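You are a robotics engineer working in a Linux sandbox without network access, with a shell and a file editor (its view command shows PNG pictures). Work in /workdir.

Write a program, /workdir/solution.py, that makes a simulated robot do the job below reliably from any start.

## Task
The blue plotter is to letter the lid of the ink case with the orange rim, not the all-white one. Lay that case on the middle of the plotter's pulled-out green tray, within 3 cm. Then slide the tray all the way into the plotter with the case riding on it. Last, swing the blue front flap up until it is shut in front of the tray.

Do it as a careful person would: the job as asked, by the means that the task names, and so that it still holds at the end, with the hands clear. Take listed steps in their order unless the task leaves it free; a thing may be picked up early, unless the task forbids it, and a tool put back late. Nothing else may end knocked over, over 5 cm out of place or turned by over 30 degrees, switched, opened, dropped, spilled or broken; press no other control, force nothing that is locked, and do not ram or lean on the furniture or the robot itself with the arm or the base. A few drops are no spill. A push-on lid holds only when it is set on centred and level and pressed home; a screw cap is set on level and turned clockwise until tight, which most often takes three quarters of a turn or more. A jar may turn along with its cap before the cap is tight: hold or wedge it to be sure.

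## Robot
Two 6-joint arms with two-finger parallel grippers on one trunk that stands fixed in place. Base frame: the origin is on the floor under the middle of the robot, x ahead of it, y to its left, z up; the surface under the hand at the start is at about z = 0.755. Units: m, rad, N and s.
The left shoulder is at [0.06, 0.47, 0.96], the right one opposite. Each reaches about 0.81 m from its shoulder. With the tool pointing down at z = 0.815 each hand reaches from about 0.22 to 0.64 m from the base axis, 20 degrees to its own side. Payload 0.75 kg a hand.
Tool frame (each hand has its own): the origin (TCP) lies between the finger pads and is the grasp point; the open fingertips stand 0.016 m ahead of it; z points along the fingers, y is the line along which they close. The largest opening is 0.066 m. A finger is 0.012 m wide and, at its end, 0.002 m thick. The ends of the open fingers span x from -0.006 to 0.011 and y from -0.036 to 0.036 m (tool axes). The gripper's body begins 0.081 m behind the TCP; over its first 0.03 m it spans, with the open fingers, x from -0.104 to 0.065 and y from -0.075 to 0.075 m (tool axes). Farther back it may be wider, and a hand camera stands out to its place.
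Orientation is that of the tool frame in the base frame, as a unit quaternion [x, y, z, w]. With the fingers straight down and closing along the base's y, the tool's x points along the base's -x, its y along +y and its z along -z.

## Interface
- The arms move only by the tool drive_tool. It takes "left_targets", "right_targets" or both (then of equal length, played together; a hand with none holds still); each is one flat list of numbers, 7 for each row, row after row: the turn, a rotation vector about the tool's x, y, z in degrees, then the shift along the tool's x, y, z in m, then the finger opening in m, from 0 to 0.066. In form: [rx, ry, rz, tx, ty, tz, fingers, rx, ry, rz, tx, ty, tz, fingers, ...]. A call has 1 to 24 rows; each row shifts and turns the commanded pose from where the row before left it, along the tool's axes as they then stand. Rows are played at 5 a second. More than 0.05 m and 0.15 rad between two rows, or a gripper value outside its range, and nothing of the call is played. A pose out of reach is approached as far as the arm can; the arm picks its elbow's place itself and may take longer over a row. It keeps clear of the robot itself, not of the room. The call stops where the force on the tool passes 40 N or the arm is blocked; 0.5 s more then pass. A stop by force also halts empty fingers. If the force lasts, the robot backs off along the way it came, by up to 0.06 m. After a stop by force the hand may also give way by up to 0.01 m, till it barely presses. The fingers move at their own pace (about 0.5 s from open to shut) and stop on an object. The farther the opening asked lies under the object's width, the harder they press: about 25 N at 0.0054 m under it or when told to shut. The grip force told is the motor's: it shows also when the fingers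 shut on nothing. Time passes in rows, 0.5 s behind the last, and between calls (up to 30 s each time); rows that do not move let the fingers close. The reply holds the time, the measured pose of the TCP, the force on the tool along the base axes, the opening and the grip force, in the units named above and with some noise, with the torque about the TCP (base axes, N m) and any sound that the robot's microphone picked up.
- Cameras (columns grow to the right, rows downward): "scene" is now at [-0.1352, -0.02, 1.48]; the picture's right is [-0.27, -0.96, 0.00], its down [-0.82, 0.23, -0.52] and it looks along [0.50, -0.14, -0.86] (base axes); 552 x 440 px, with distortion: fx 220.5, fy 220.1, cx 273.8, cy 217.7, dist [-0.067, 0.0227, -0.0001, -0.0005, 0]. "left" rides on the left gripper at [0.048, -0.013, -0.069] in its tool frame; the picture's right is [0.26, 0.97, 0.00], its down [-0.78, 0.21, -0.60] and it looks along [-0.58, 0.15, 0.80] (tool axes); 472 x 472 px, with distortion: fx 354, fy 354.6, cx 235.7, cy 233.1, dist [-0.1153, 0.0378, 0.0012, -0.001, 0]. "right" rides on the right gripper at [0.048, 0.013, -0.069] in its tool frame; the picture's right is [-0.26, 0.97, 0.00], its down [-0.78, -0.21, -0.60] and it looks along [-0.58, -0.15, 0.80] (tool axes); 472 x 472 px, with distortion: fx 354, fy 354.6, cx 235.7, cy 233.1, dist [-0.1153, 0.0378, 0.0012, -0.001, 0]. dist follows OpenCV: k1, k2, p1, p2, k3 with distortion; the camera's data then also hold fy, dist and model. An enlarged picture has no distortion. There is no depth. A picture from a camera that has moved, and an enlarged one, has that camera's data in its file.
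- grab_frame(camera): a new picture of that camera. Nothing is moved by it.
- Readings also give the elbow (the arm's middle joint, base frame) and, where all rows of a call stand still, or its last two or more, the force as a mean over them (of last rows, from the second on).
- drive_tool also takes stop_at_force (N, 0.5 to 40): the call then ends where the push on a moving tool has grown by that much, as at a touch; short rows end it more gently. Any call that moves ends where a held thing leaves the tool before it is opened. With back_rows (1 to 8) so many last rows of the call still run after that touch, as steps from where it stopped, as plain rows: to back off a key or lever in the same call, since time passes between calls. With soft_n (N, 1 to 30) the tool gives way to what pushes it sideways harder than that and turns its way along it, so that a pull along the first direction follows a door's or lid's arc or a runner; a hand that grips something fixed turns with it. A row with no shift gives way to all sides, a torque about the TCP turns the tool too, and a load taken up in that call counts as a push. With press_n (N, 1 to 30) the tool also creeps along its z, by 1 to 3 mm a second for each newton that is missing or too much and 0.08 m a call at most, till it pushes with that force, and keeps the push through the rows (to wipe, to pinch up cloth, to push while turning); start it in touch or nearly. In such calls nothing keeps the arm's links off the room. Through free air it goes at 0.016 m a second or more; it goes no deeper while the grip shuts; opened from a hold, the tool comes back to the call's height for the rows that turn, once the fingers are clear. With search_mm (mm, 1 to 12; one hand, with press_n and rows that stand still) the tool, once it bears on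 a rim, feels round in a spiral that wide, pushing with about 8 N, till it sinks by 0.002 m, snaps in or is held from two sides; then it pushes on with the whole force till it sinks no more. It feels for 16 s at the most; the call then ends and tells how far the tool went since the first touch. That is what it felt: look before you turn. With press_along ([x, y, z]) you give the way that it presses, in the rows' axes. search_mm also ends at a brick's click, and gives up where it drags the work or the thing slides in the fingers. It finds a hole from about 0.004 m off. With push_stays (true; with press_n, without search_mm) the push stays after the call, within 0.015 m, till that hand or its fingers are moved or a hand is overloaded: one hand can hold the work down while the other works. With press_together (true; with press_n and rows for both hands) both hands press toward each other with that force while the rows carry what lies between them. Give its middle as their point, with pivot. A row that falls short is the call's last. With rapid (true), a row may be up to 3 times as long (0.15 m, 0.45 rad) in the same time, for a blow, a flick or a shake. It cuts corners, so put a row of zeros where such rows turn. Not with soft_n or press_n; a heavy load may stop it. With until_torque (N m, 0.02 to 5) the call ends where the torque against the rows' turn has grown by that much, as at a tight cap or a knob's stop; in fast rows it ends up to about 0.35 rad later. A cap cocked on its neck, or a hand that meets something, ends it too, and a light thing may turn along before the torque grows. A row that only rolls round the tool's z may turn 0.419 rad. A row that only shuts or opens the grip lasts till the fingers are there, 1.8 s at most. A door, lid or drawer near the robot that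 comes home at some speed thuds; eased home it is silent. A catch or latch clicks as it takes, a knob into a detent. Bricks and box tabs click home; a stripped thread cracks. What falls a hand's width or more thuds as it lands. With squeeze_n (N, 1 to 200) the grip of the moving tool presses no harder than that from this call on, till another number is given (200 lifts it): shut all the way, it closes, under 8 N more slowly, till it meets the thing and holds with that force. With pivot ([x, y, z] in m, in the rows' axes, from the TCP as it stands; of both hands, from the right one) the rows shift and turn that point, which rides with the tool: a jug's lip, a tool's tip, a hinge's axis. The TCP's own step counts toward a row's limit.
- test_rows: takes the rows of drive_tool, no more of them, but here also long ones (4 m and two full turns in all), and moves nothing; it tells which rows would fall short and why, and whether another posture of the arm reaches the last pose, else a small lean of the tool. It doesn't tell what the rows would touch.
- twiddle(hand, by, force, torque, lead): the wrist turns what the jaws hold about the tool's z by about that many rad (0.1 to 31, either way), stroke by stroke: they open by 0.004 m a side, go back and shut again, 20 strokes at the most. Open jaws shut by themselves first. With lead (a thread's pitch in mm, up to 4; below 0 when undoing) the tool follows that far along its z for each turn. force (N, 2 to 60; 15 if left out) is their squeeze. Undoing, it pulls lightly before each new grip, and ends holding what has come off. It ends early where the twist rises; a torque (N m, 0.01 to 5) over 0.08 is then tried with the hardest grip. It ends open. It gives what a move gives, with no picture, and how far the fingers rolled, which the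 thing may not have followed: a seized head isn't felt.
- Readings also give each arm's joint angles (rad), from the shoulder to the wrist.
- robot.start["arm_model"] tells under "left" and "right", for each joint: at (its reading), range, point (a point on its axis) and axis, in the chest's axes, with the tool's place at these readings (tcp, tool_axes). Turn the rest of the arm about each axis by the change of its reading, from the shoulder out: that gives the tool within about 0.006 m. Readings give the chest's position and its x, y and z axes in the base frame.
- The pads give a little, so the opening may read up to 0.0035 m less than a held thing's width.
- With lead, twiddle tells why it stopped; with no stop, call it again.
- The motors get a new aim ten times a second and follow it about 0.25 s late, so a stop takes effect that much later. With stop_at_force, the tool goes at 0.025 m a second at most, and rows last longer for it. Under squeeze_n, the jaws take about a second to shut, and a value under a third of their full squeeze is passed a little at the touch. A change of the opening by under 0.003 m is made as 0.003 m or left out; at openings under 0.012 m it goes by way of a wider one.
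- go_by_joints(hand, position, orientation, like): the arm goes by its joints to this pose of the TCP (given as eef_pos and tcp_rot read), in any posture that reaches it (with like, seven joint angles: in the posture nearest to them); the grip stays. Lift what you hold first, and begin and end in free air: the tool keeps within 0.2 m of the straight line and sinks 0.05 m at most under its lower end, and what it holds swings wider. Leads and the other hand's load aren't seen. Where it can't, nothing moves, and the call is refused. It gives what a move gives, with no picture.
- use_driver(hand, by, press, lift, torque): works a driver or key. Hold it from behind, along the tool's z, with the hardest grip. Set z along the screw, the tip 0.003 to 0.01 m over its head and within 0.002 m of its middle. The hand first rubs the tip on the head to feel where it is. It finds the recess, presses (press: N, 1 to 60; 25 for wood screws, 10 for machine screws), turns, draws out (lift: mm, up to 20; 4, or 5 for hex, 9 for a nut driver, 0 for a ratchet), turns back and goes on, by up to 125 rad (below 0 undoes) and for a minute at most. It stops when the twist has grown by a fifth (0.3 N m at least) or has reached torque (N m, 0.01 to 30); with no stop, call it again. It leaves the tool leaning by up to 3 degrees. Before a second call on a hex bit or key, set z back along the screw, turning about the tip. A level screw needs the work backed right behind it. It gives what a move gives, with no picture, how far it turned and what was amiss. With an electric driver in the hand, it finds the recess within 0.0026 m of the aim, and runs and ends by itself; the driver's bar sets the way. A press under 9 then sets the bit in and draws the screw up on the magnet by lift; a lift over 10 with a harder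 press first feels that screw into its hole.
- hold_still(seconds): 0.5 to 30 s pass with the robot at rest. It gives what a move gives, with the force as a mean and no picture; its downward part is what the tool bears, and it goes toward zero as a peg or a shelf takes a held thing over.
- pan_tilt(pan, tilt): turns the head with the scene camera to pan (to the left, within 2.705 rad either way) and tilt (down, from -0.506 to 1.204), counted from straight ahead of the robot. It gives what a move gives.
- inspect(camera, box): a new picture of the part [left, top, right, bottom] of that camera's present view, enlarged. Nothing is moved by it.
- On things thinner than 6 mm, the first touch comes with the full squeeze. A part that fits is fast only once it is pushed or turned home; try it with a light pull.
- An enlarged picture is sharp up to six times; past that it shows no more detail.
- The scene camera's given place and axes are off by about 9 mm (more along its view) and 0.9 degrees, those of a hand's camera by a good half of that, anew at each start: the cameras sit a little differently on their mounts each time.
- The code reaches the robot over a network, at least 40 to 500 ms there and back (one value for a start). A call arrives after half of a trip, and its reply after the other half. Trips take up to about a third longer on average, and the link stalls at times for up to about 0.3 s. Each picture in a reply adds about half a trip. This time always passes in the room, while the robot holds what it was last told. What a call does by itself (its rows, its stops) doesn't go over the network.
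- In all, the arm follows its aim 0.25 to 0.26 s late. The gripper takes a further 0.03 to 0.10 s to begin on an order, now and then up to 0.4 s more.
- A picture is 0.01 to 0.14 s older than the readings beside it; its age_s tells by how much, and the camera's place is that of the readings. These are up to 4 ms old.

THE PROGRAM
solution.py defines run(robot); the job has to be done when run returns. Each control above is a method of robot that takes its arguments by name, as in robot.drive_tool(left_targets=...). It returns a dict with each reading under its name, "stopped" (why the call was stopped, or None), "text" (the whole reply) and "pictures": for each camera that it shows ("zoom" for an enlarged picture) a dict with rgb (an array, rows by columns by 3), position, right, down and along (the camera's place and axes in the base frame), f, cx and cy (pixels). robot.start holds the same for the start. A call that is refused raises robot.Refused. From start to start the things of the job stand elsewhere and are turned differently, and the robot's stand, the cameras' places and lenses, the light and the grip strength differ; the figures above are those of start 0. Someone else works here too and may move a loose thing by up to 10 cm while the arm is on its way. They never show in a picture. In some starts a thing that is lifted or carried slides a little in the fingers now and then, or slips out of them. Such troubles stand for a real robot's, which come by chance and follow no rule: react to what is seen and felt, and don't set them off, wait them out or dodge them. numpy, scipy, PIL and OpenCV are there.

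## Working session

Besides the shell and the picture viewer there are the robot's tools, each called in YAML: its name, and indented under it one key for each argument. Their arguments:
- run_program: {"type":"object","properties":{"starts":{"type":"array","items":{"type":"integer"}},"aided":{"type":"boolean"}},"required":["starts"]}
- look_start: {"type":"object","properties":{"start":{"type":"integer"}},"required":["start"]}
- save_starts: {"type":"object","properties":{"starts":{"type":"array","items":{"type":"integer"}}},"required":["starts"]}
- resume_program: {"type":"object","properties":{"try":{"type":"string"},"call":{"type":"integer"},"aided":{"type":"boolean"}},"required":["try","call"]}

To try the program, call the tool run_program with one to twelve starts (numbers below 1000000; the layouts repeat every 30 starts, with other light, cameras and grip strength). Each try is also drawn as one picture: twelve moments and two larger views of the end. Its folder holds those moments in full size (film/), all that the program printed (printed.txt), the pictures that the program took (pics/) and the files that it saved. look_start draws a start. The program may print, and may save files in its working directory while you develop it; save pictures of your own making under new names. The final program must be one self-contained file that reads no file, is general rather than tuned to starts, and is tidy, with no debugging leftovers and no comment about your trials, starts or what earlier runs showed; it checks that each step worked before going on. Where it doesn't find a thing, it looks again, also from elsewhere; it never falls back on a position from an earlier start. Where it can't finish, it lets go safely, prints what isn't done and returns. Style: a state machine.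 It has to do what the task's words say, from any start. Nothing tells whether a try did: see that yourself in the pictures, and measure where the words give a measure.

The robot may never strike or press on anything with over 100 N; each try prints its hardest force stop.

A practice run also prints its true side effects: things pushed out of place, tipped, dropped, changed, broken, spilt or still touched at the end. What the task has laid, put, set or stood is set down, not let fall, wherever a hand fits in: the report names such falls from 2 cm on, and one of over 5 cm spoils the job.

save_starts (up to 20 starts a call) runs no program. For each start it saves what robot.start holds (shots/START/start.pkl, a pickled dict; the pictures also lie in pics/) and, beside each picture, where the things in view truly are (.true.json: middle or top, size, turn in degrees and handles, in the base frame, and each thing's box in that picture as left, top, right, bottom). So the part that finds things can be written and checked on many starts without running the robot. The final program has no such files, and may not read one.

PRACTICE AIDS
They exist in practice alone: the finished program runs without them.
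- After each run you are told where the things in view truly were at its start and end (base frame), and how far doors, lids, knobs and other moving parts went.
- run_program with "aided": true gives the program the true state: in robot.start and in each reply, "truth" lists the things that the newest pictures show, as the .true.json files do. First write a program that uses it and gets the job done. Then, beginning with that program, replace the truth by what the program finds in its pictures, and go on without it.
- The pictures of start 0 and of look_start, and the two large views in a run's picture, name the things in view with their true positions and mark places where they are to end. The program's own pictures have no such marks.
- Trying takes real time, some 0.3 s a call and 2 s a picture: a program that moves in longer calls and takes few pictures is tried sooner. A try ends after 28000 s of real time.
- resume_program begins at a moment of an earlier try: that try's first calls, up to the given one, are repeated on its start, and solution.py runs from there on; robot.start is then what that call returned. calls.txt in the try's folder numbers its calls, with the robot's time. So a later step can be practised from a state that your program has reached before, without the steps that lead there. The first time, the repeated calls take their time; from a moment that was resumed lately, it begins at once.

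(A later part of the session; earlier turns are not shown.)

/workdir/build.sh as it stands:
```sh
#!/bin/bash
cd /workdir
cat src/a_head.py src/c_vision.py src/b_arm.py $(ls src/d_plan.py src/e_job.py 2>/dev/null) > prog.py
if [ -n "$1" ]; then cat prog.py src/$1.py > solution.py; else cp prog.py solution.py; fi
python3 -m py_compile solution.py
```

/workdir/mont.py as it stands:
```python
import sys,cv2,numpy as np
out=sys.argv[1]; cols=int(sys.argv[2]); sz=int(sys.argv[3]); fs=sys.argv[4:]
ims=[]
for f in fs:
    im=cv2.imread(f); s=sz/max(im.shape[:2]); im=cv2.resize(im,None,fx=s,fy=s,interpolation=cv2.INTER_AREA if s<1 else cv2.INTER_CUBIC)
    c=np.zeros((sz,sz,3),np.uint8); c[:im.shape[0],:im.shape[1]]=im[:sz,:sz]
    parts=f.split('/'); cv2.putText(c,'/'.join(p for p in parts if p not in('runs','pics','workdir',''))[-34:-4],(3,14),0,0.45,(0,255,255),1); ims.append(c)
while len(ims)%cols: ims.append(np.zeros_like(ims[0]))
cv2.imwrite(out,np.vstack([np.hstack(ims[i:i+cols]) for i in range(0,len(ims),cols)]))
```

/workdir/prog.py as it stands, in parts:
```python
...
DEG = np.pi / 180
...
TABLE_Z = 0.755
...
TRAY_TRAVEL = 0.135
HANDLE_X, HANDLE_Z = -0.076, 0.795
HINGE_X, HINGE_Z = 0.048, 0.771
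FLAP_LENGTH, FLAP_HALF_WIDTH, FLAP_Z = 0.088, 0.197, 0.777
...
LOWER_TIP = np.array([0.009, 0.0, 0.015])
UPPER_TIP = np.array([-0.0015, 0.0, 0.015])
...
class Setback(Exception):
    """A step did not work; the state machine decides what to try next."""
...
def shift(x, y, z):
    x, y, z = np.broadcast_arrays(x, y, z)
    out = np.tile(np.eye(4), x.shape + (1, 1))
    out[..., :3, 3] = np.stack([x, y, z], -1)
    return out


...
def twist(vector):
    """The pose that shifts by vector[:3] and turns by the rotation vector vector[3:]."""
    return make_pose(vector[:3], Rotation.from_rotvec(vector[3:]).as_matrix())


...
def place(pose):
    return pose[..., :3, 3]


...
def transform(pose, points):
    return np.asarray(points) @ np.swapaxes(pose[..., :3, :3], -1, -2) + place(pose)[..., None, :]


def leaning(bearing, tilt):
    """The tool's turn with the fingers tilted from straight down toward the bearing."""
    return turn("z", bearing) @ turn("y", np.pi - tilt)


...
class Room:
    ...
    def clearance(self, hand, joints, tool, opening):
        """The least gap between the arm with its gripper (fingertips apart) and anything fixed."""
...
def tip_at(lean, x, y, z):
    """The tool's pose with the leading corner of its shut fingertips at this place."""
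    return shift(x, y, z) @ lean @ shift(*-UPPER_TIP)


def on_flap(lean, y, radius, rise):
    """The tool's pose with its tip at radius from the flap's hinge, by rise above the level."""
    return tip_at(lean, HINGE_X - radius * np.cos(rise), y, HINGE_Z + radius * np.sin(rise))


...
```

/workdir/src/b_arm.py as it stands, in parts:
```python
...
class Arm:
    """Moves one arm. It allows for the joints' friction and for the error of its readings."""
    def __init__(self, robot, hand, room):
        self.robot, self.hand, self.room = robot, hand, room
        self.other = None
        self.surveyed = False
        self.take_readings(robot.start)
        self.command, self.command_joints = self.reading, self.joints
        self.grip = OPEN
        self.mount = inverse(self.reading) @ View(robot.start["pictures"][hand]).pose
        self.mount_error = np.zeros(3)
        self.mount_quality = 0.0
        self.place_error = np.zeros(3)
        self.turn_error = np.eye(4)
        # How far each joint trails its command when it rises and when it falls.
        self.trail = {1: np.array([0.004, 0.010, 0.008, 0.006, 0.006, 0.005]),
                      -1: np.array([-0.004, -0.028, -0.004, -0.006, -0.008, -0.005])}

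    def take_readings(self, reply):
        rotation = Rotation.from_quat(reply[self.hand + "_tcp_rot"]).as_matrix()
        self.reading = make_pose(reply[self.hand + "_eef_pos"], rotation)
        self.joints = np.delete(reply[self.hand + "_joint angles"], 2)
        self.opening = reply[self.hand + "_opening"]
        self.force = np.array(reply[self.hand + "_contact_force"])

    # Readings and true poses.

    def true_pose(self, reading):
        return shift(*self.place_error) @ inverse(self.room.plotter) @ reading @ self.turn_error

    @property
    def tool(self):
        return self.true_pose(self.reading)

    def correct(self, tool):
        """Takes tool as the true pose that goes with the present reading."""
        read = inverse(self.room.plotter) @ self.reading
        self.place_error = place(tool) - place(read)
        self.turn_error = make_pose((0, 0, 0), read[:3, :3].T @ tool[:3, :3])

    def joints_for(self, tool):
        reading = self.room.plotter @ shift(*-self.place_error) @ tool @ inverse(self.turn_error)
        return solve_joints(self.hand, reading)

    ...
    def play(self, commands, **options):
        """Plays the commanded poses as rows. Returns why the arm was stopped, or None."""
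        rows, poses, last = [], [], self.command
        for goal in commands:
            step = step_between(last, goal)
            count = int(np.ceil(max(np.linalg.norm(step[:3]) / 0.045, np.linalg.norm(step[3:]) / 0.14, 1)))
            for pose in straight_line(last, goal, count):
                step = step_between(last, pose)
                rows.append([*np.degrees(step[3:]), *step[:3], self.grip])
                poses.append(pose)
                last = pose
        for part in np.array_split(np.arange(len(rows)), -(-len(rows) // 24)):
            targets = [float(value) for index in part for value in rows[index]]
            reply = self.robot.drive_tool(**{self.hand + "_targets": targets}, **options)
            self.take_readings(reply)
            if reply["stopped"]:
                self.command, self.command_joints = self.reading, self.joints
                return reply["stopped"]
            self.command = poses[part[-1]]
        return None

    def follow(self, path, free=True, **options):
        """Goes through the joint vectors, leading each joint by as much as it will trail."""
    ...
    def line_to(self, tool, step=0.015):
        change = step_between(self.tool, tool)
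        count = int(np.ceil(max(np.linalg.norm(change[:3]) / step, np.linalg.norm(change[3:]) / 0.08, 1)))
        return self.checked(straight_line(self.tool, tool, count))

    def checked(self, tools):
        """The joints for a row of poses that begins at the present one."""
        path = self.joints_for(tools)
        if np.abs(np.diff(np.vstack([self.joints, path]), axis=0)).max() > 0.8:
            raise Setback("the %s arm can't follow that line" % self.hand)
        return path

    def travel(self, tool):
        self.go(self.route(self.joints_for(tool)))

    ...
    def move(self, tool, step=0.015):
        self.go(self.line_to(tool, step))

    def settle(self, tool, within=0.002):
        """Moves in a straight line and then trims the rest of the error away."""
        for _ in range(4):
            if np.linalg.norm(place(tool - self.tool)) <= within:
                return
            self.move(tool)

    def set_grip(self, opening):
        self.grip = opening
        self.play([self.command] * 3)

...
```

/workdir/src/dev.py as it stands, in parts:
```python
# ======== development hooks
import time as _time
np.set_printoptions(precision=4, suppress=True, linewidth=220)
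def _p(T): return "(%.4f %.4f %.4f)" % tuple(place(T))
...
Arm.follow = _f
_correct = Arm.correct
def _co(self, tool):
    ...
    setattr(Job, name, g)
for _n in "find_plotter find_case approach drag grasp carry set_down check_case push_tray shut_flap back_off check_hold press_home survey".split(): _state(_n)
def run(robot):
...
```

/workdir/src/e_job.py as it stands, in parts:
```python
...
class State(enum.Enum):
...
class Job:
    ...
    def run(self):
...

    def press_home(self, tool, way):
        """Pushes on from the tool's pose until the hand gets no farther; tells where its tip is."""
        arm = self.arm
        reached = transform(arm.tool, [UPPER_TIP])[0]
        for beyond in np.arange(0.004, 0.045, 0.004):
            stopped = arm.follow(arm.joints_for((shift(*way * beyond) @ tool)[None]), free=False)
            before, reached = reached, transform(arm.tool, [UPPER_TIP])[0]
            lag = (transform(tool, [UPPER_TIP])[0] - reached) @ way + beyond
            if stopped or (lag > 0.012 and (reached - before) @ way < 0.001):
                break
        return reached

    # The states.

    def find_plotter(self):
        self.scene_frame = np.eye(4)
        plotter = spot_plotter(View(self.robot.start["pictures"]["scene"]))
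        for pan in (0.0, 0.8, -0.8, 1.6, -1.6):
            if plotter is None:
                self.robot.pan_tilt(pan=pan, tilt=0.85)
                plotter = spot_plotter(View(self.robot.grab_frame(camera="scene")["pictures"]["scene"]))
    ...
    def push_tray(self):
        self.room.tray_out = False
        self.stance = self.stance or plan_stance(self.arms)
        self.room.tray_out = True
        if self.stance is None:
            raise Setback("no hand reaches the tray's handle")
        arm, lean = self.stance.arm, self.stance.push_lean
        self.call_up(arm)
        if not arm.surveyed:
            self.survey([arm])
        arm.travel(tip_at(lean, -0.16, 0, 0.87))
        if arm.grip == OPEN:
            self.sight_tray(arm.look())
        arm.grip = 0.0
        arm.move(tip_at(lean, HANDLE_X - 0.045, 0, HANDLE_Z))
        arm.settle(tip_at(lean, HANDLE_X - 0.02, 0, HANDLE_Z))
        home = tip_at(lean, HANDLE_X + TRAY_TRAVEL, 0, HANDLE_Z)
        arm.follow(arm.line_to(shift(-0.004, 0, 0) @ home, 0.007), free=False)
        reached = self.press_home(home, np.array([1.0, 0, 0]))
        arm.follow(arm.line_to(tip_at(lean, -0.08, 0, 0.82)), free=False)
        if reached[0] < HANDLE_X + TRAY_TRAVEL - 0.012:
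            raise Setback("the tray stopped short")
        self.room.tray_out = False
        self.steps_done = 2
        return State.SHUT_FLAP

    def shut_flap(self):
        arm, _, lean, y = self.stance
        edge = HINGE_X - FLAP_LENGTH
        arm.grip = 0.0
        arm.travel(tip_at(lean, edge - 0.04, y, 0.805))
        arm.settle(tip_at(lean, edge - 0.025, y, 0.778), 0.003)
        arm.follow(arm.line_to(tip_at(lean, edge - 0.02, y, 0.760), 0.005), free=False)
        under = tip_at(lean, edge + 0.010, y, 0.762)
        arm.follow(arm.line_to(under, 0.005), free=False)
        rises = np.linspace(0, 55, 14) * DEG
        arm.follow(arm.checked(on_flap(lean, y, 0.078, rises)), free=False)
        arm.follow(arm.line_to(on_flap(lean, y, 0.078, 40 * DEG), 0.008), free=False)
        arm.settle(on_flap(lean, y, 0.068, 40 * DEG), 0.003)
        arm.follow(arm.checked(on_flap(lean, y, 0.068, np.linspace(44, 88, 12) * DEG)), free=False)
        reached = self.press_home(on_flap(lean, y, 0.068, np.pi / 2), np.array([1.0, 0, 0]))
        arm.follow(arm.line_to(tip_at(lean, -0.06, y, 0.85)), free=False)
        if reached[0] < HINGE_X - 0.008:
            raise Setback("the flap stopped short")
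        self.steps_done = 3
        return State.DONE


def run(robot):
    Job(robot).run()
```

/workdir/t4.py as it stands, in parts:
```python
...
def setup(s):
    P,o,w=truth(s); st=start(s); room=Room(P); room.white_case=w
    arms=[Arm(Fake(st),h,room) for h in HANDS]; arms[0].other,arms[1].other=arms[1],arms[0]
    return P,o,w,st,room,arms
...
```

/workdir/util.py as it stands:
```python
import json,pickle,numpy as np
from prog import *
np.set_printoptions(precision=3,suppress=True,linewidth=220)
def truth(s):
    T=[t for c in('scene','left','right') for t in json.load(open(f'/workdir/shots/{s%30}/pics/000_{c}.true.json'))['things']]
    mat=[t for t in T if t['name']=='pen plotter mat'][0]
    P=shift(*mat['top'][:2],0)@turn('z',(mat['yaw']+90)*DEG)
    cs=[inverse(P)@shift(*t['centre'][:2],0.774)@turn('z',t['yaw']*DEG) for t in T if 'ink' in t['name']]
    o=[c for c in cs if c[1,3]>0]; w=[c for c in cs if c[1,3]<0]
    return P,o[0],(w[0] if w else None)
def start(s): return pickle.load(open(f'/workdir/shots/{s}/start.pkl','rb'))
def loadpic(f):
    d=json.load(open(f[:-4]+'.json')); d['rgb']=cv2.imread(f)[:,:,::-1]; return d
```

View /workdir/v/m.png

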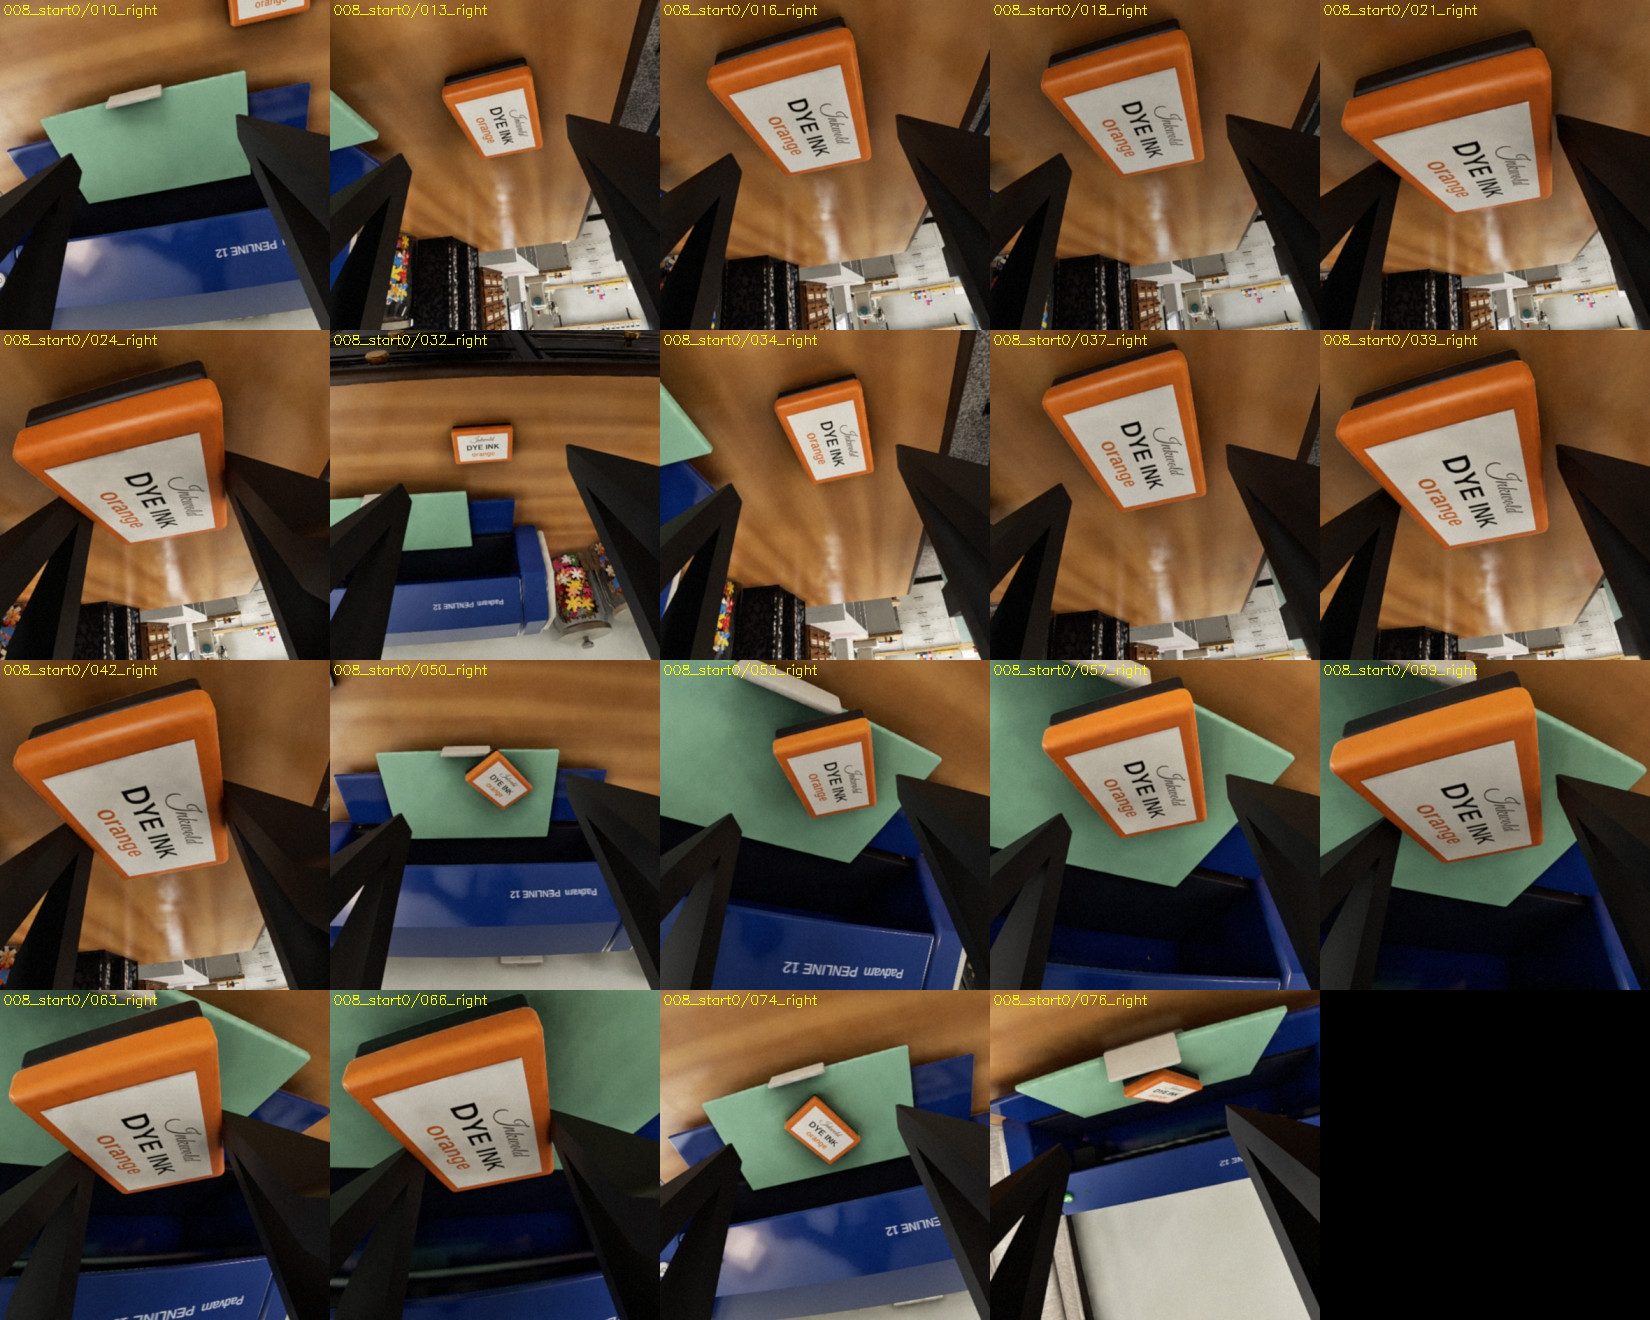

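```bash
cd /workdir && python3 - <<'EOF'
p='src/b_arm.py'; s=open(p).read()
s=s.replace('''        self.surveyed = False
''','''        self.surveyed = self.clicked = False
''')
s=s.replace('''            self.take_readings(reply)
            if reply["stopped"]:''','''            self.take_readings(reply)
            self.clicked |= any(line.startswith("heard") and "click" in line
                                for line in reply["text"].splitlines())
            if reply["stopped"]:''')
s=s.replace('''    def set_grip(self, opening):''','''    def press(self, tool, way, enough):
        """Pushes on from the tool's pose in small steps, until enough(lag) holds at a standstill."""
        for beyond in np.arange(0.003, 0.045, 0.003):
            before, goal = self.tool, shift(*np.multiply(way, beyond)) @ tool
            if self.follow(self.joints_for(goal[None]), free=False):
                return
            if place(self.tool - before) @ way < 0.001 and enough(place(goal - self.tool) @ way):
                return

    def set_grip(self, opening):''')
s=s.replace('''    def correct(self, tool):''','''    @property
    def tip(self):
        return transform(self.tool, [UPPER_TIP])[0]

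    def correct(self, tool):''')
open(p,'w').write(s)
p='src/e_job.py'; s=open(p).read()
s=s.replace(s[s.index('    def press_home(self'):s.index('    # The states.')],'')
old=s[s.index('        arm.travel(tip_at(lean, -0.16, 0, 0.87))'):s.index('def run(robot)')]
new='''        arm.grip = 0.0
        arm.travel(tip_at(lean, HANDLE_X - 0.05, 0, 0.83))
        self.feel_table(lean, HANDLE_X - 0.035, 0)
        arm.move(tip_at(lean, HANDLE_X - 0.035, 0, HANDLE_Z))
        arm.settle(tip_at(lean, HANDLE_X - 0.018, 0, HANDLE_Z))
        end = HANDLE_X + TRAY_TRAVEL
        near_end = tip_at(lean, end - 0.004, 0, HANDLE_Z)
        if not arm.follow(arm.line_to(near_end, 0.007), free=False):
            arm.press(near_end, (1, 0, 0), lambda lag: lag > 0.01 and arm.tip[0] > end - 0.006)
        reached = arm.tip[0]
        arm.follow(arm.line_to(tip_at(lean, -0.08, 0, 0.82)), free=False)
        if reached < end - 0.012:
            raise Setback("the tray stopped short")
        self.room.tray_out = False
        self.steps_done = 2
        return State.SHUT_FLAP

    def feel_table(self, lean, x, y):
        """Touches the table with the shut fingertips to learn their true height."""
        arm = self.arm
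        touch = shift(x, y, TABLE_Z) @ lean @ shift(*-LOWER_TIP)
        arm.move(shift(0, 0, 0.02) @ touch)
        arm.move(shift(0, 0, 0.008) @ touch, 0.006)
        arm.press(shift(0, 0, 0.006) @ touch, (0, 0, -1), lambda lag: lag > 0.004)
        height = transform(arm.tool, [LOWER_TIP])[0, 2] - TABLE_Z
        if abs(height) > 0.014:
            raise Setback("the table is not where it should be")
        arm.correct(shift(0, 0, -height) @ arm.tool)

    def shut_flap(self):
        arm, _, lean, y = self.stance
        edge = HINGE_X - FLAP_LENGTH
        arm.grip, arm.clicked = 0.0, False
        arm.travel(tip_at(lean, edge - 0.04, y, 0.81))
        self.feel_table(lean, edge - 0.028, y)
        arm.settle(tip_at(lean, edge - 0.016, y, 0.766), 0.0015)
        arm.follow(arm.line_to(tip_at(lean, edge + 0.008, y, 0.766), 0.005), free=False)
        arm.follow(arm.checked(on_flap(lean, y, 0.078, np.linspace(0, 55, 14) * DEG)), free=False)
        arm.follow(arm.line_to(on_flap(lean, y, 0.08, 42 * DEG), 0.008), free=False)
        arm.settle(on_flap(lean, y, 0.075, 45 * DEG), 0.003)
        arc = on_flap(lean, y, 0.075, np.linspace(48, 88, 12) * DEG)
        if not arm.follow(arm.checked(arc), free=False):
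            arm.press(arc[-1], (1, 0, 0), lambda lag: arm.clicked)
        reached = arm.tip[0]
        arm.follow(arm.line_to(tip_at(lean, -0.06, y, 0.85)), free=False)
        if not arm.clicked:
            raise Setback("the flap did not click shut")
        self.steps_done = 3
        return State.DONE


'''
s=s.replace(old,new)
open(p,'w').write(s)
p='src/dev.py'; s=open(p).read()
s=s.replace("import time as _time\n","import time as _time, builtins as _b\n_logf = open('log.txt', 'w')\ndef print(*a):\n    _b.print(*a, file=_logf, flush=True)\n    if not str(a[0]).startswith((' ', '=')): _b.print(str(a[0])[:110])\n")
s=s.replace(" press_home survey"," feel_table survey")
s=s.replace('''_correct = Arm.correct''','''_press = Arm.press
def _pr(self, *a):
    _press(self, *a); print("  pressed: tip", self.tip, "F", self.force, "clicked", self.clicked)
Arm.press = _pr
_correct = Arm.correct''')
open(p,'w').write(s)
EOF
./build.sh dev
```

```text
(no output)
```

run_program:
  starts: [2,5,13,24]

```text
start 2: the program ran to its end; ended at 95 s after 67 calls; force stops 1, the hardest at 40 N; side effects: none; picture: runs/009_start2/film.png
truly, at the start (base frame, m): shut ink case middle [0.042, 0.891, 0.764], turned -135.0 degrees; pen plotter mat top [0.258, 0.845, 0.787], turned -45.0 degrees; pen plotter bed middle [0.256, 0.843, 0.784], slid to 0.135 (shut 0.0, open 0.135); pen plotter flap middle [0.26, 0.847, 0.774], turned to 90.0 degrees (shut 0.0, open 90.0); shut ink case middle [0.325, 0.608, 0.764], turned -135.0 degrees
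truly, at the end (base frame, m): shut ink case middle [0.352, 0.946, 0.796], turned -133.0 degrees; pen plotter mat top [0.353, 0.941, 0.787], turned -45.0 degrees; pen plotter bed middle [0.351, 0.939, 0.784], slid to 0.0 (shut 0.0, open 0.135); pen plotter flap middle [0.294, 0.881, 0.816], turned to -0.0 degrees (shut 0.0, open 90.0); shut ink case middle [0.325, 0.608, 0.764], turned -135.0 degrees; pen plotter pen middle [0.459, 0.834, 0.81], slid to -0.0 (shut 0.0, open 0.006)
truly, parts that move: pen plotter bed slides from 0 (shut) to 135 (open) mm: 135 at the start, -0 to 135 on the way, 0 at the end; pen plotter flap turns from 0 (shut) to 90 (open) degrees: 90 at the start, -0 to 90 on the way, -0 at the end; pen plotter start button slides from 0 (shut) to 3 (open) mm: -0 at the start, -0 to -0 on the way, -0 at the end; pen plotter pen slides from 0 (shut) to 6 (open) mm: -0 at the start, -0 to -0 on the way, -0 at the end; credenza top right drawer slides from 0 (shut) to 315 (open) mm: 0 at the start, 0 to 0 on the way, 0 at the end; credenza top left drawer slides from 0 (shut) to 315 (open) mm: 0 at the start, 0 to 0 on the way, 0 at the end; credenza middle right drawer slides from 0 (shut) to 315 (open) mm: 0 at the start, 0 to 0 on the way, 0 at the end
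Done.

start 5: the program ran to its end; ended at 82 s after 55 calls; force stops 0; side effects: none; picture: runs/009_start5/film.png
truly, at the start (base frame, m): shut ink case middle [0.582, 0.168, 0.764], turned 135.0 degrees; pen plotter mat top [0.562, -0.117, 0.787], turned -135.0 degrees; pen plotter bed middle [0.56, -0.115, 0.784], slid to 0.135 (shut 0.0, open 0.135); pen plotter flap middle [0.564, -0.119, 0.774], turned to 90.0 degrees (shut 0.0, open 90.0); pen plotter power button middle [0.46, -0.328, 0.895], slid to -0.0 (shut 0.0, open 0.003); pen plotter start button middle [0.495, -0.293, 0.895], slid to -0.0 (shut 0.0, open 0.003); shut ink case middle [0.299, -0.115, 0.764], turned 135.0 degrees; pen plotter middle [0.658, -0.212, 0.839], turned -135.0 degrees
truly, at the end (base frame, m): shut ink case middle [0.561, -0.119, 0.796], turned 163.0 degrees; pen plotter mat top [0.562, -0.117, 0.787], turned -135.0 degrees; pen plotter bed middle [0.56, -0.115, 0.784], slid to 0.135 (shut 0.0, open 0.135); pen plotter flap middle [0.564, -0.119, 0.774], turned to 90.0 degrees (shut 0.0, open 90.0); pen plotter power button middle [0.46, -0.328, 0.895], slid to -0.0 (shut 0.0, open 0.003); pen plotter start button middle [0.495, -0.293, 0.895], slid to -0.0 (shut 0.0, open 0.003); shut ink case middle [0.299, -0.115, 0.764], turned 135.0 degrees; pen plotter carriage middle [0.552, -0.318, 0.839], slid to 0.15 (shut -0.17, open 0.17)
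truly, parts that move: pen plotter bed slides from 0 (shut) to 135 (open) mm: 135 at the start, 134.9 to 135 on the way, 135 at the end; pen plotter flap turns from 0 (shut) to 90 (open) degrees: 90 at the start, 90 to 90 on the way, 90 at the end; pen plotter power button slides from 0 (shut) to 3 (open) mm: -0 at the start, -0 to -0 on the way, -0 at the end; pen plotter start button slides from 0 (shut) to 3 (open) mm: -0 at the start, -0 to -0 on the way, -0 at the end; credenza top right drawer slides from 0 (shut) to 315 (open) mm: 0 at the start, 0 to 0 on the way, 0 at the end; pen plotter carriage slides from -170 (shut) to 170 (open) mm: 150 at the start, 150 to 150 on the way, 150 at the end; credenza top left drawer slides from 0 (shut) to 315 (open) mm: 0 at the start, 0 to 0 on the way, 0 at the end; credenza middle right drawer slides from 0 (shut) to 315 (open) mm: 0 at the start, 0 to 0 on the way, 0 at the end
PUSH_TRAY: no hand reaches the tray's handle
PUSH_TRAY: no hand reaches the tray's handle
PUSH_TRAY: no hand reaches the tray's handle
PUSH_TRAY: no hand reaches the tray's handle
PUSH_TRAY: no hand reaches the tray's handle
Not done: the tray is not in the plotter; the flap is not shut.

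start 13: the program ran to its end; ended at 102 s after 68 calls; force stops 0; side effects: none; picture: runs/009_start13/film.png
truly, at the start (base frame, m): shut ink case middle [0.175, 0.674, 0.764], turned -137.0 degrees; pen plotter mat top [0.47, 0.633, 0.787], turned -45.0 degrees; pen plotter bed middle [0.468, 0.631, 0.784], slid to 0.135 (shut 0.0, open 0.135); pen plotter flap middle [0.472, 0.635, 0.774], turned to 90.0 degrees (shut 0.0, open 90.0); jar lid middle [0.265, 1.057, 0.919], turned -135.0 degrees; wired paper posy middle [0.265, 1.057, 0.861], turned -15.0 degrees; wired paper posy middle [0.265, 1.057, 0.832], turned -55.0 degrees; flower jar middle [0.265, 1.057, 0.83], turned -135.0 degrees; craft book middle [0.208, 1.121, 0.858], turned -45.0 degrees; wired paper posy middle [0.265, 1.057, 0.803], turned -95.0 degrees; craft book middle [0.19, 1.139, 0.854], turned -45.0 degrees; mesh magazine file middle [0.197, 1.147, 0.92], turned -45.0 degrees; wired paper posy middle [0.265, 1.057, 0.774], turned -135.0 degrees; craft book middle [0.14, 1.189, 0.9], turned -45.0 degrees; credenza top left drawer middle [0.116, 0.949, 0.621], slid to 0.0 (shut 0.0, open 0.315); jar lid middle [0.389, 1.032, 0.934], turned -135.0 degrees
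truly, at the end (base frame, m): shut ink case middle [0.558, 0.724, 0.796], turned 60.0 degrees; pen plotter mat top [0.566, 0.728, 0.787], turned -45.0 degrees; pen plotter bed middle [0.564, 0.726, 0.784], slid to 0.0 (shut 0.0, open 0.135); pen plotter flap middle [0.506, 0.669, 0.816], turned to -0.0 degrees (shut 0.0, open 90.0)
truly, parts that move: pen plotter bed slides from 0 (shut) to 135 (open) mm: 135 at the start, -0 to 135 on the way, 0 at the end; pen plotter flap turns from 0 (shut) to 90 (open) degrees: 90 at the start, -0 to 90 on the way, -0 at the end; credenza top left drawer slides from 0 (shut) to 315 (open) mm: 0 at the start, 0 to 0 on the way, 0 at the end; credenza top right drawer slides from 0 (shut) to 315 (open) mm: 0 at the start, 0 to 0 on the way, 0 at the end; credenza middle right drawer slides from 0 (shut) to 315 (open) mm: 0 at the start, 0 to 0 on the way, 0 at the end; credenza middle left drawer slides from 0 (shut) to 315 (open) mm: 0 at the start, 0 to 0 on the way, 0 at the end
Done.

start 24: the program ran to its end; ended at 25 s after 17 calls; force stops 0; side effects: none; picture: runs/009_start24/film.png
truly, at the start (base frame, m): shut ink case middle [0.615, -0.106, 0.764], turned 135.0 degrees; pen plotter mat top [0.562, -0.329, 0.787], turned -135.0 degrees; pen plotter bed middle [0.56, -0.327, 0.784], slid to 0.135 (shut 0.0, open 0.135); pen plotter flap middle [0.564, -0.331, 0.774], turned to 90.0 degrees (shut 0.0, open 90.0); pen plotter power button middle [0.46, -0.541, 0.895], slid to -0.0 (shut 0.0, open 0.003); pen plotter start button middle [0.495, -0.505, 0.895], slid to -0.0 (shut 0.0, open 0.003); shut ink case middle [0.332, -0.389, 0.764], turned 135.0 degrees; pen plotter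 middle [0.658, -0.424, 0.839], turned -135.0 degrees; roller embosser middle [0.559, 0.912, 0.819], turned -135.0 degrees
truly, at the end (base frame, m): shut ink case middle [0.615, -0.106, 0.764], turned 135.0 degrees; pen plotter mat top [0.562, -0.329, 0.787], turned -135.0 degrees; pen plotter bed middle [0.56, -0.327, 0.784], slid to 0.135 (shut 0.0, open 0.135); pen plotter flap middle [0.564, -0.331, 0.774], turned to 90.0 degrees (shut 0.0, open 90.0); shut ink case middle [0.332, -0.389, 0.764], turned 135.0 degrees; pen plotter power button middle [0.46, -0.541, 0.895], slid to -0.0 (shut 0.0, open 0.003); pen plotter start button middle [0.495, -0.505, 0.895], slid to -0.0 (shut 0.0, open 0.003); pen plotter pen middle [0.552, -0.53, 0.81], slid to -0.0 (shut 0.0, open 0.006)
truly, parts that move: pen plotter bed slides from 0 (shut) to 135 (open) mm: 135 at the start, 135 to 135 on the way, 135 at the end; pen plotter flap turns from 0 (shut) to 90 (open) degrees: 90 at the start, 90 to 90 on the way, 90 at the end; pen plotter power button slides from 0 (shut) to 3 (open) mm: -0 at the start, -0 to -0 on the way, -0 at the end; pen plotter start button slides from 0 (shut) to 3 (open) mm: -0 at the start, -0 to -0 on the way, -0 at the end; credenza top right drawer slides from 0 (shut) to 315 (open) mm: 0 at the start, 0 to 0 on the way, 0 at the end; pen plotter pen slides from 0 (shut) to 6 (open) mm: -0 at the start, -0 to -0 on the way, -0 at the end
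APPROACH: no hand reaches the case
APPROACH: no hand reaches the case
APPROACH: no hand reaches the case
APPROACH: no hand reaches the case
APPROACH: no hand reaches the case
Not done: the case is not on the tray; the tray is not in the plotter; the flap is not shut.
```

```bash
cd /workdir && cat > lg.sh <<'EOF'
#!/bin/bash
# lg.sh run [pattern]: compact log
grep -v "^   truth" runs/$1*/log.txt | sed 's/ q \[.*//; s/ open 0.0659//' | grep -E "${2:-.}" | cut -c1-${3:-170}
EOF
chmod +x lg.sh; for r in 009_start2/ 009_start5 009_start13; do echo "#### $r"; ./lg.sh $r "correct|in hand|STOP|SOUND|pressed|plan_next|plotter \(|^[A-Z]|None"; done; ./lg.sh 009_start24 | head -30
```

```text
#### 009_start2/
#### 009_start5
  plotter (0.5596 -0.1241 0.0000) h-44.8 s0.0
  plan_next_move -> Transfer left cost 3.59 tilt 25 roll 4 goal (-0.1850 -0.1000 0.7740) h-180.0 s0.0 [1.1s]
  #9 correct by [  1.4 -11.    3.5] mm [ 0.6 -0.2  0.4] deg -> place_err [  1.4 -11.    3.5] turn_err [ 0.6 -0.2  0.4] mount [11.1  0.4 -8.9] q0.56
  #11 correct by [-0.5 -0.6 -0.6] mm [-0.6 -0.5  0.2] deg -> place_err [  0.8 -11.5   2.8] turn_err [ 0.  -0.7  0.6] mount [11.1  0.4 -8.7] q0.65
  #14 correct by [ 0.   0.  -0.2] mm [ 0.  0. -0.] deg -> place_err [  0.8 -11.5   2.6] turn_err [ 0.  -0.7  0.5] mount [11.1  0.4 -8.7] q0.65
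  #16 correct by [-0.  -0.  -0.5] mm [-0.1 -0.   0. ] deg -> place_err [  0.8 -11.5   2.1] turn_err [-0.  -0.7  0.6] mount [11.1  0.4 -8.7] q0.65
  in hand vs plan [ 0.2954 -0.9873 -1.938   3.9752 -0.2677 -0.1704]
  in hand vs plan [ 0.284  -0.9885 -1.9458  3.9648 -0.2671 -0.1749]
   STOP stopped in row 4 (left hand): the force on the tool changed by as much as was asked; the commanded pose now lies on the row's line, as far along as the tool got
  #29 correct by [0.8 1.1 2.3] mm [ 0.6  0.5 -0.3] deg -> place_err [  1.7 -10.4   4.4] turn_err [ 0.6 -0.2  0.3] mount [11.1  0.4 -8.7] q0.65
  plan_next_move -> Transfer right cost 0.42 tilt 25 roll 0 goal (0.0000 0.0000 0.8060) h-150.0 s0.0 [0.1s]
  #33 correct by [  6.3 -11.5   2.3] mm [-1.7  4.   2.1] deg -> place_err [  6.3 -11.5   2.3] turn_err [-1.7  4.   2.1] mount [ 2.4 -2.4  2.1] q0.30
  #35 correct by [-0.8  3.7 -2.8] mm [ 3.  -0.7 -1.5] deg -> place_err [ 5.5 -7.8 -0.5] turn_err [1.3 3.3 0.5] mount [ 2.3 -2.3  2.3] q0.74
  #40 correct by [-0.1 -0.1 -1. ] mm [-0.3 -0.2  0.1] deg -> place_err [ 5.4 -7.9 -1.4] turn_err [1.1 3.1 0.7] mount [ 2.3 -2.3  2.3] q0.74
  #42 correct by [ 0.   0.  -0.4] mm [-0.2 -0.1  0.1] deg -> place_err [ 5.4 -7.9 -1.8] turn_err [0.9 3.  0.7] mount [ 2.3 -2.3  2.3] q0.74
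  in hand vs plan [ 3.2711  0.37    2.2164 -0.1634 -0.138  -0.1142]
  in hand vs plan [ 3.933   0.3675 -1.0281 -0.0529  3.8446 -0.1558]
  #54 correct by [ 1.5 -2.3  5.4] mm [-2.5  1.2  1.6] deg -> place_err [  6.9 -10.2   3.5] turn_err [-1.6  4.2  2.4] mount [ 2.3 -2.3  2.3] q0.74
PUSH_TRAY: no hand reaches the tray's handle
PUSH_TRAY: no hand reaches the tray's handle
PUSH_TRAY: no hand reaches the tray's handle
PUSH_TRAY: no hand reaches the tray's handle
PUSH_TRAY: no hand reaches the tray's handle
Not done: the tray is not in the plotter; the flap is not shut.
#### 009_start13
  plotter (0.4653 0.6271 0.0000) h45.8 s0.0
  find_orange_case -> None [0.0s]
  find_white_case -> None [0.0s]
  find_orange_case -> None [0.2s]
  find_orange_case -> None [0.3s]
  find_orange_case -> None [0.0s]
  #11 correct by [-1.   0.1  2. ] mm [ 0.  -0.3 -0. ] deg -> place_err [-1.   0.1  2. ] turn_err [ 0.  -0.3 -0. ] mount [-6.   0.8  9.6] q0.60
  plan_next_move -> Transfer left cost 0.92 tilt 18 roll 4 goal (0.0000 0.0000 0.8060) h-165.0 s0.0 [0.2s]
  #13 correct by [-0.3 -1.1  1.2] mm [-0.   2.1 -2.9] deg -> place_err [-1.3 -1.   3.2] turn_err [ 0.   1.8 -2.9] mount [-6.   0.8  9.6] q0.60
  #16 correct by [ 2.3  0.5 -1.9] mm [-0.5 -1.7  0.1] deg -> place_err [ 1.  -0.6  1.3] turn_err [-0.5  0.1 -2.8] mount [-6.   0.8  9.6] q0.60
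  #18 correct by [-0.   0.  -0.8] mm [-0.  0.  0.] deg -> place_err [ 1.  -0.5  0.5] turn_err [-0.6  0.1 -2.8] mount [-6.   0.8  9.6] q0.60
  #20 correct by [ 0.  -0.  -0.3] mm [ 0. -0. -0.] deg -> place_err [ 1.  -0.5  0.3] turn_err [-0.6  0.1 -2.8] mount [-6.   0.8  9.6] q0.60
  in hand vs plan [-1.194  -0.8541 -3.1779  3.5091 -0.0873 -0.2165]
  in hand vs plan [-1.1052 -0.8372 -3.1174  3.5396 -0.1283 -0.1994]
   STOP stopped in row 4 (left hand): the force on the tool changed by as much as was asked; the commanded pose now lies on the row's line, as far along as the tool got
  #33 correct by [-4.7 -2.8  2.1] mm [ 0.5  1.4 -0.3] deg -> place_err [-3.7 -3.3  2.4] turn_err [-0.1  1.5 -3.1] mount [-6.   0.8  9.6] q0.60
  pressed: tip [-0.1037  0.0018  0.7658] F [-17.7  -1.1  27.1] clicked False
  #39 correct by [ 0.   0.  -2.7] mm [ 0. -0.  0.] deg -> place_err [-3.7 -3.3 -0.2] turn_err [-0.1  1.5 -3.1] mount [-6.   0.8  9.6] q0.60
  pressed: tip [ 0.0589 -0.0037  0.7874] F [-23.9 -15.9   9.3] clicked False
  pressed: tip [-0.0606 -0.0818  0.7633] F [-14.5  -0.6  19.7] clicked False
  #55 correct by [ 0.   0.  -0.3] mm [ 0. -0. -0.] deg -> place_err [-3.7 -3.3 -0.5] turn_err [-0.1  1.5 -3.1] mount [-6.   0.8  9.6] q0.60
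   SOUND heard: click
  pressed: tip [ 0.0479 -0.0849  0.838 ] F [-25.  -12.2   5.7] clicked True
Done.
== find_plotter  (call 0, t 0.0)
  spot_plotter -> (0.6020 -0.3393 0.0000) h-47.0 s0.0 [0.1s]
  #2 t2.8 r follow n4 free tool (-0.1890 -0.3253 1.0037) err [0.5 1.3 3.7] F [7.3 4.2 4.7] open 0.0660
  #3 t4.8 l follow n7 free tool (-0.8756 0.3151 1.0042) err [1.4 0.6 4.2] F [7.9 4.  5.5] open 0.0660
  spot_plotter -> (0.5922 -0.3516 0.0000) h-45.0 s0.0 [0.1s]
  fit_tray -> ok [0.1s]
  plotter (0.5695 -0.3276 0.0000) h-44.9 s0.0
== find_case  (call 5, t 4.8)
  find_orange_case -> (-0.1207 0.1968 0.7732) h-179.9 s0.8 [0.1s]
  find_white_case -> (-0.1324 0.1881 0.7875) h66.3 s33.3 [0.1s]
== approach  (call 6, t 4.8)
  plan_next_move -> None [1.1s]
APPROACH: no hand reaches the case
== back_off  (call 6, t 4.8)
== find_case  (call 6, t 4.8)
  #7 t10.6 r follow n16 free tool (-0.2063 0.0967 0.9407) err [ 1.7 -0.8 -4.7] F [-16.3 -15.6  -4.5] open 0.0660
  find_orange_case -> (-0.1115 0.1733 0.7772) h-3.3 s2.0 [0.1s]
  #8 correct by [ 2.4 -5.1 -4.2] mm [-1.6 -1.1  0.3] deg -> place_err [ 2.4 -5.1 -4.2] turn_err [-1.6 -1.1  0.3] mount [ 5.2 -3.7  0.6] q0.12
== approach  (call 8, t 10.6)
  plan_next_move -> None [1.2s]
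APPROACH: no hand reaches the case
== back_off  (call 8, t 10.6)
== find_case  (call 8, t 10.6)
  #9 t13.4 r follow n3 free tool (-0.2196 0.1051 0.9445) err [ 1.  -0.9 -2.5] F [-20.5 -20.6  -5.9] open 0.0660
  find_orange_case -> (-0.1074 0.1792 0.7678) h-3.5 s0.8 [0.1s]
  #10 correct by [2.3 0.8 8. ] mm [-0.3  0.7  0. ] deg -> place_err [ 4.7 -4.3  3.8] turn_err [-1.9 -0.4  0.3] mount [-0.  -1.1 10.7] q0.48
== approach  (call 10, t 13.4)
  plan_next_move -> None [0.9s]
APPROACH: no hand reaches the case
== back_off  (call 10, t 13.4)grep: runs/009_start2/*/log.txt: No such file or directory
```

```bash
cd /workdir && ./lg.sh 009_start2 "correct|in hand|STOP|SOUND|pressed|plan_next|plotter \(|^[A-Z]|None" 2>/dev/null | head -0; grep -v "^   truth" runs/009_start2/log.txt | sed 's/ q \[.*//; s/ open 0.0659//' | grep -E "correct|in hand|STOP|SOUND|pressed|plan_next|plotter \(|^[A-Z]|None" | cut -c1-170; sed -i 's#runs/$1\*/log.txt#runs/$1/log.txt#' lg.sh; cat > t5.py <<'EOF'
from t4 import *
P,o,w,st,room,arms=setup(5)
room.tray_out=False
arm=arms[1]
print(st['arm_model']['right'])
for te in ((0,0,0),(-1.6,4.2,2.4),(0,-4,0)):
  arm.turn_error=twist(np.r_[0,0,0,np.radians(te)]); print(te)
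  for b in (15,25,35):
    for t in (42,50,56):
        T=tip_at(leaning(b*DEG,t*DEG),HANDLE_X+np.array([-0.05,TRAY_TRAVEL,TRAY_TRAVEL+0.015]),0,HANDLE_Z); q=arm.joints_for(T)
        print(b,t,'lift',q[:,1],'bend',q[:,2],'wrist',q[:,4],'clear',room.clearance('right',q,T,0))
EOF
python3 t5.py
```

```text
  plotter (0.2668 0.8697 0.0000) h45.0 s0.0
  find_white_case -> None [0.2s]
  plan_next_move -> Transfer left cost 0.33 tilt 18 roll 0 goal (0.0000 0.0000 0.8060) h-180.0 s0.0 [0.1s]
  #9 correct by [29.   1.   2.1] mm [1.7 1.3 0.4] deg -> place_err [29.   1.   2.1] turn_err [1.7 1.3 0.4] mount [-1.2  4.1  2.2] q0.18
  #11 correct by [-3.4 -0.7  3.2] mm [-0.5 -2.7  0.2] deg -> place_err [25.6  0.3  5.3] turn_err [ 1.2 -1.4  0.6] mount [-1.   3.9  2.2] q0.37
  #15 correct by [ 0.1 -0.1 -2.1] mm [-0.2  0.3  0.1] deg -> place_err [25.7  0.2  3.2] turn_err [ 1.  -1.1  0.7] mount [-1.   3.9  2.2] q0.37
  #17 correct by [ 0.   0.  -0.6] mm [ 0.1  0.  -0. ] deg -> place_err [25.7  0.2  2.6] turn_err [ 1.1 -1.1  0.6] mount [-1.   3.9  2.2] q0.37
  in hand vs plan [ 1.7822 -0.1242  0.1327 -0.1779 -0.0265 -0.5241]
  in hand vs plan [ 1.7867 -0.1323  0.1415 -0.1774 -0.0037 -0.4679]
  #29 correct by [ 1.3  2.4 -1.6] mm [ 0.7  2.  -0.3] deg -> place_err [27.1  2.6  1. ] turn_err [1.7 1.  0.4] mount [-1.   3.9  2.2] q0.37
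  pressed: tip [-0.1025 -0.0011  0.7572] F [ -6.5 -17.8  26.9] clicked False
  #37 correct by [0.  0.  4.9] mm [-0.  0. -0.] deg -> place_err [27.1  2.6  5.9] turn_err [1.7 1.  0.4] mount [-1.   3.9  2.2] q0.37
   STOP stopped in row 1 (left hand): the force on the tool passed its limit at 40 N (the readings are from after the stop); the commanded pose is now the measured one
  pressed: tip [0.051  0.0056 0.7854] F [-2.3  2.7  1.5] clicked False
  pressed: tip [-0.06    0.11    0.7613] F [  0.5 -17.1  18.9] clicked False
  #52 correct by [0.  0.  1.7] mm [-0. -0.  0.] deg -> place_err [27.1  2.6  7.7] turn_err [1.7 1.  0.4] mount [-1.   3.9  2.2] q0.37
   SOUND heard: click
  pressed: tip [0.0425 0.117  0.8382] F [-14.9 -29.    6.2] clicked True
Done.
{'at': [0.68295, 0.02793, 0.0, 1.4659, -0.00157, 1.65841, 0.68173], 'range': [[-3.05433, 3.05433], [-1.81514, 1.22173], [0.0, 0.0], [0.03491, 3.10669], [-3.05433, 3.05433], [-1.8326, 2.19911], [-3.05433, 3.05433]], 'point': [[0.06, -0.47, -0.048], [0.06, -0.47, 0.0], [0.06, -0.47, 0.0], [0.1127, -0.4271, 0.2982], [0.2674, -0.3013, 0.3136], [0.3447, -0.2384, 0.3213], [0.3439, -0.2392, 0.2165]], 'axis': [[0.0, 0.0, 1.0], [-0.6311, 0.7757, 0.0], [0.0, 0.0, 0.0], [-0.6311, 0.7757, 0.0], [0.7734, 0.6292, 0.0768], [-0.631, 0.7758, -0.0015], [-0.0074, -0.0079, -0.9999]], 'slides': [False, False, False, False, False, False, False], 'tcp': [0.3433, -0.24, 0.1215], 'tool_axes': [[-1.0, -0.0002, 0.0066], [-0.0003, 1.0, -0.0079], [-0.0066, -0.0079, -0.9999]]}
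(0, 0, 0)
15 42 lift [1.152 1.03  1.034] bend [0.666 0.913 0.905] wrist [1.398 1.096 1.081] clear [0.057 0.01  0.004]
15 50 lift [1.198 1.046 1.047] bend [0.647 0.96  0.957] wrist [1.433 1.097 1.078] clear [0.041 0.018 0.007]
15 56 lift [1.243 1.069 1.068] bend [0.617 0.98  0.98 ] wrist [1.468 1.119 1.098] clear [0.029 0.024 0.01 ]
25 42 lift [1.015 0.935 0.939] bend [0.944 1.107 1.099] wrist [1.179 0.9   0.885] clear [ 0.057  0.004 -0.007]
25 50 lift [1.043 0.944 0.946] bend [0.965 1.172 1.167] wrist [1.202 0.895 0.875] clear [ 0.041  0.007 -0.004]
25 56 lift [1.074 0.963 0.963] bend [0.968 1.203 1.202] wrist [1.234 0.92  0.898] clear [ 0.029  0.009 -0.003]
35 42 lift [0.918 0.863 0.868] bend [1.141 1.253 1.243] wrist [0.987 0.718 0.702] clear [ 0.057 -0.007 -0.017]
35 50 lift [0.938 0.867 0.87 ] bend [1.184 1.331 1.325] wrist [1.003 0.706 0.685] clear [ 0.041 -0.005 -0.015]
35 56 lift [0.963 0.884 0.886] bend [1.203 1.373 1.368] wrist [1.037 0.737 0.715] clear [ 0.029 -0.004 -0.015]
(-1.6, 4.2, 2.4)
15 42 lift [1.214 1.059 1.061] bend [0.576 0.892 0.887] wrist [1.469 1.136 1.119] clear [0.057 0.01  0.004]
15 50 lift [1.271 1.082 1.082] bend [0.539 0.929 0.928] wrist [1.508 1.15  1.129] clear [0.041 0.018 0.007]
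15 56 lift [1.328 1.11  1.109] bend [0.487 0.94  0.943] wrist [1.547 1.179 1.156] clear [0.029 0.024 0.01 ]
25 42 lift [1.05  0.954 0.956] bend [0.909 1.107 1.102] wrist [1.231 0.932 0.914] clear [ 0.057  0.004 -0.007]
25 50 lift [1.085 0.971 0.972] bend [0.921 1.161 1.158] wrist [1.262 0.946 0.924] clear [ 0.041  0.007 -0.004]
25 56 lift [1.121 0.995 0.995] bend [0.917 1.184 1.184] wrist [1.299 0.981 0.959] clear [ 0.029  0.009 -0.003]
35 42 lift [0.943 0.875 0.879] bend [1.129 1.269 1.261] wrist [1.031 0.742 0.723] clear [ 0.057 -0.007 -0.017]
35 50 lift [0.97  0.889 0.891] bend [1.162 1.335 1.33 ] wrist [1.06  0.758 0.736] clear [ 0.041 -0.005 -0.015]
35 56 lift [1.    0.911 0.912] bend [1.174 1.367 1.364] wrist [1.101 0.804 0.782] clear [ 0.029 -0.004 -0.015]
(0, -4, 0)
15 42 lift [1.136 1.03  1.036] bend [0.667 0.881 0.87 ] wrist [1.386 1.107 1.095] clear [0.057 0.01  0.004]
15 50 lift [1.175 1.037 1.039] bend [0.658 0.941 0.936] wrist [1.413 1.092 1.074] clear [0.041 0.018 0.007]
15 56 lift [1.214 1.054 1.054] bend [0.637 0.969 0.967] wrist [1.444 1.103 1.082] clear [0.029 0.024 0.01 ]
25 42 lift [1.007 0.938 0.943] bend [0.927 1.068 1.057] wrist [1.176 0.919 0.907] clear [ 0.057  0.004 -0.007]
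25 50 lift [1.029 0.938 0.94 ] bend [0.957 1.144 1.138] wrist [1.187 0.891 0.873] clear [ 0.041  0.007 -0.004]
25 56 lift [1.054 0.95  0.952] bend [0.967 1.185 1.182] wrist [1.212 0.9   0.88 ] clear [ 0.029  0.009 -0.003]
35 42 lift [0.915 0.869 0.875] bend [1.113 1.207 1.195] wrist [0.992 0.747 0.734] clear [ 0.057 -0.007 -0.017]
35 50 lift [0.927 0.863 0.867] bend [1.166 1.298 1.29 ] wrist [0.99  0.703 0.684] clear [ 0.041 -0.005 -0.015]
35 56 lift [0.947 0.873 0.875] bend [1.192 1.348 1.343] wrist [1.012 0.712 0.691] clear [ 0.029 -0.004 -0.015]
```

```bash
cd /workdir && python3 mont.py v/m.png 6 270 runs/009_start2/pics/00[3-9]_{scene,zoom}.png runs/009_start13/pics/00[3-9]_{scene,zoom}.png runs/009_start24/pics/00[3-9]_{scene,zoom}.png 2>&1 | tail -1; python3 mont.py v/m.png 6 270 $(ls runs/009_start{2,13,24}/pics/*_{scene,zoom}.png | grep -v 000_)
```

```text
(no output)
```

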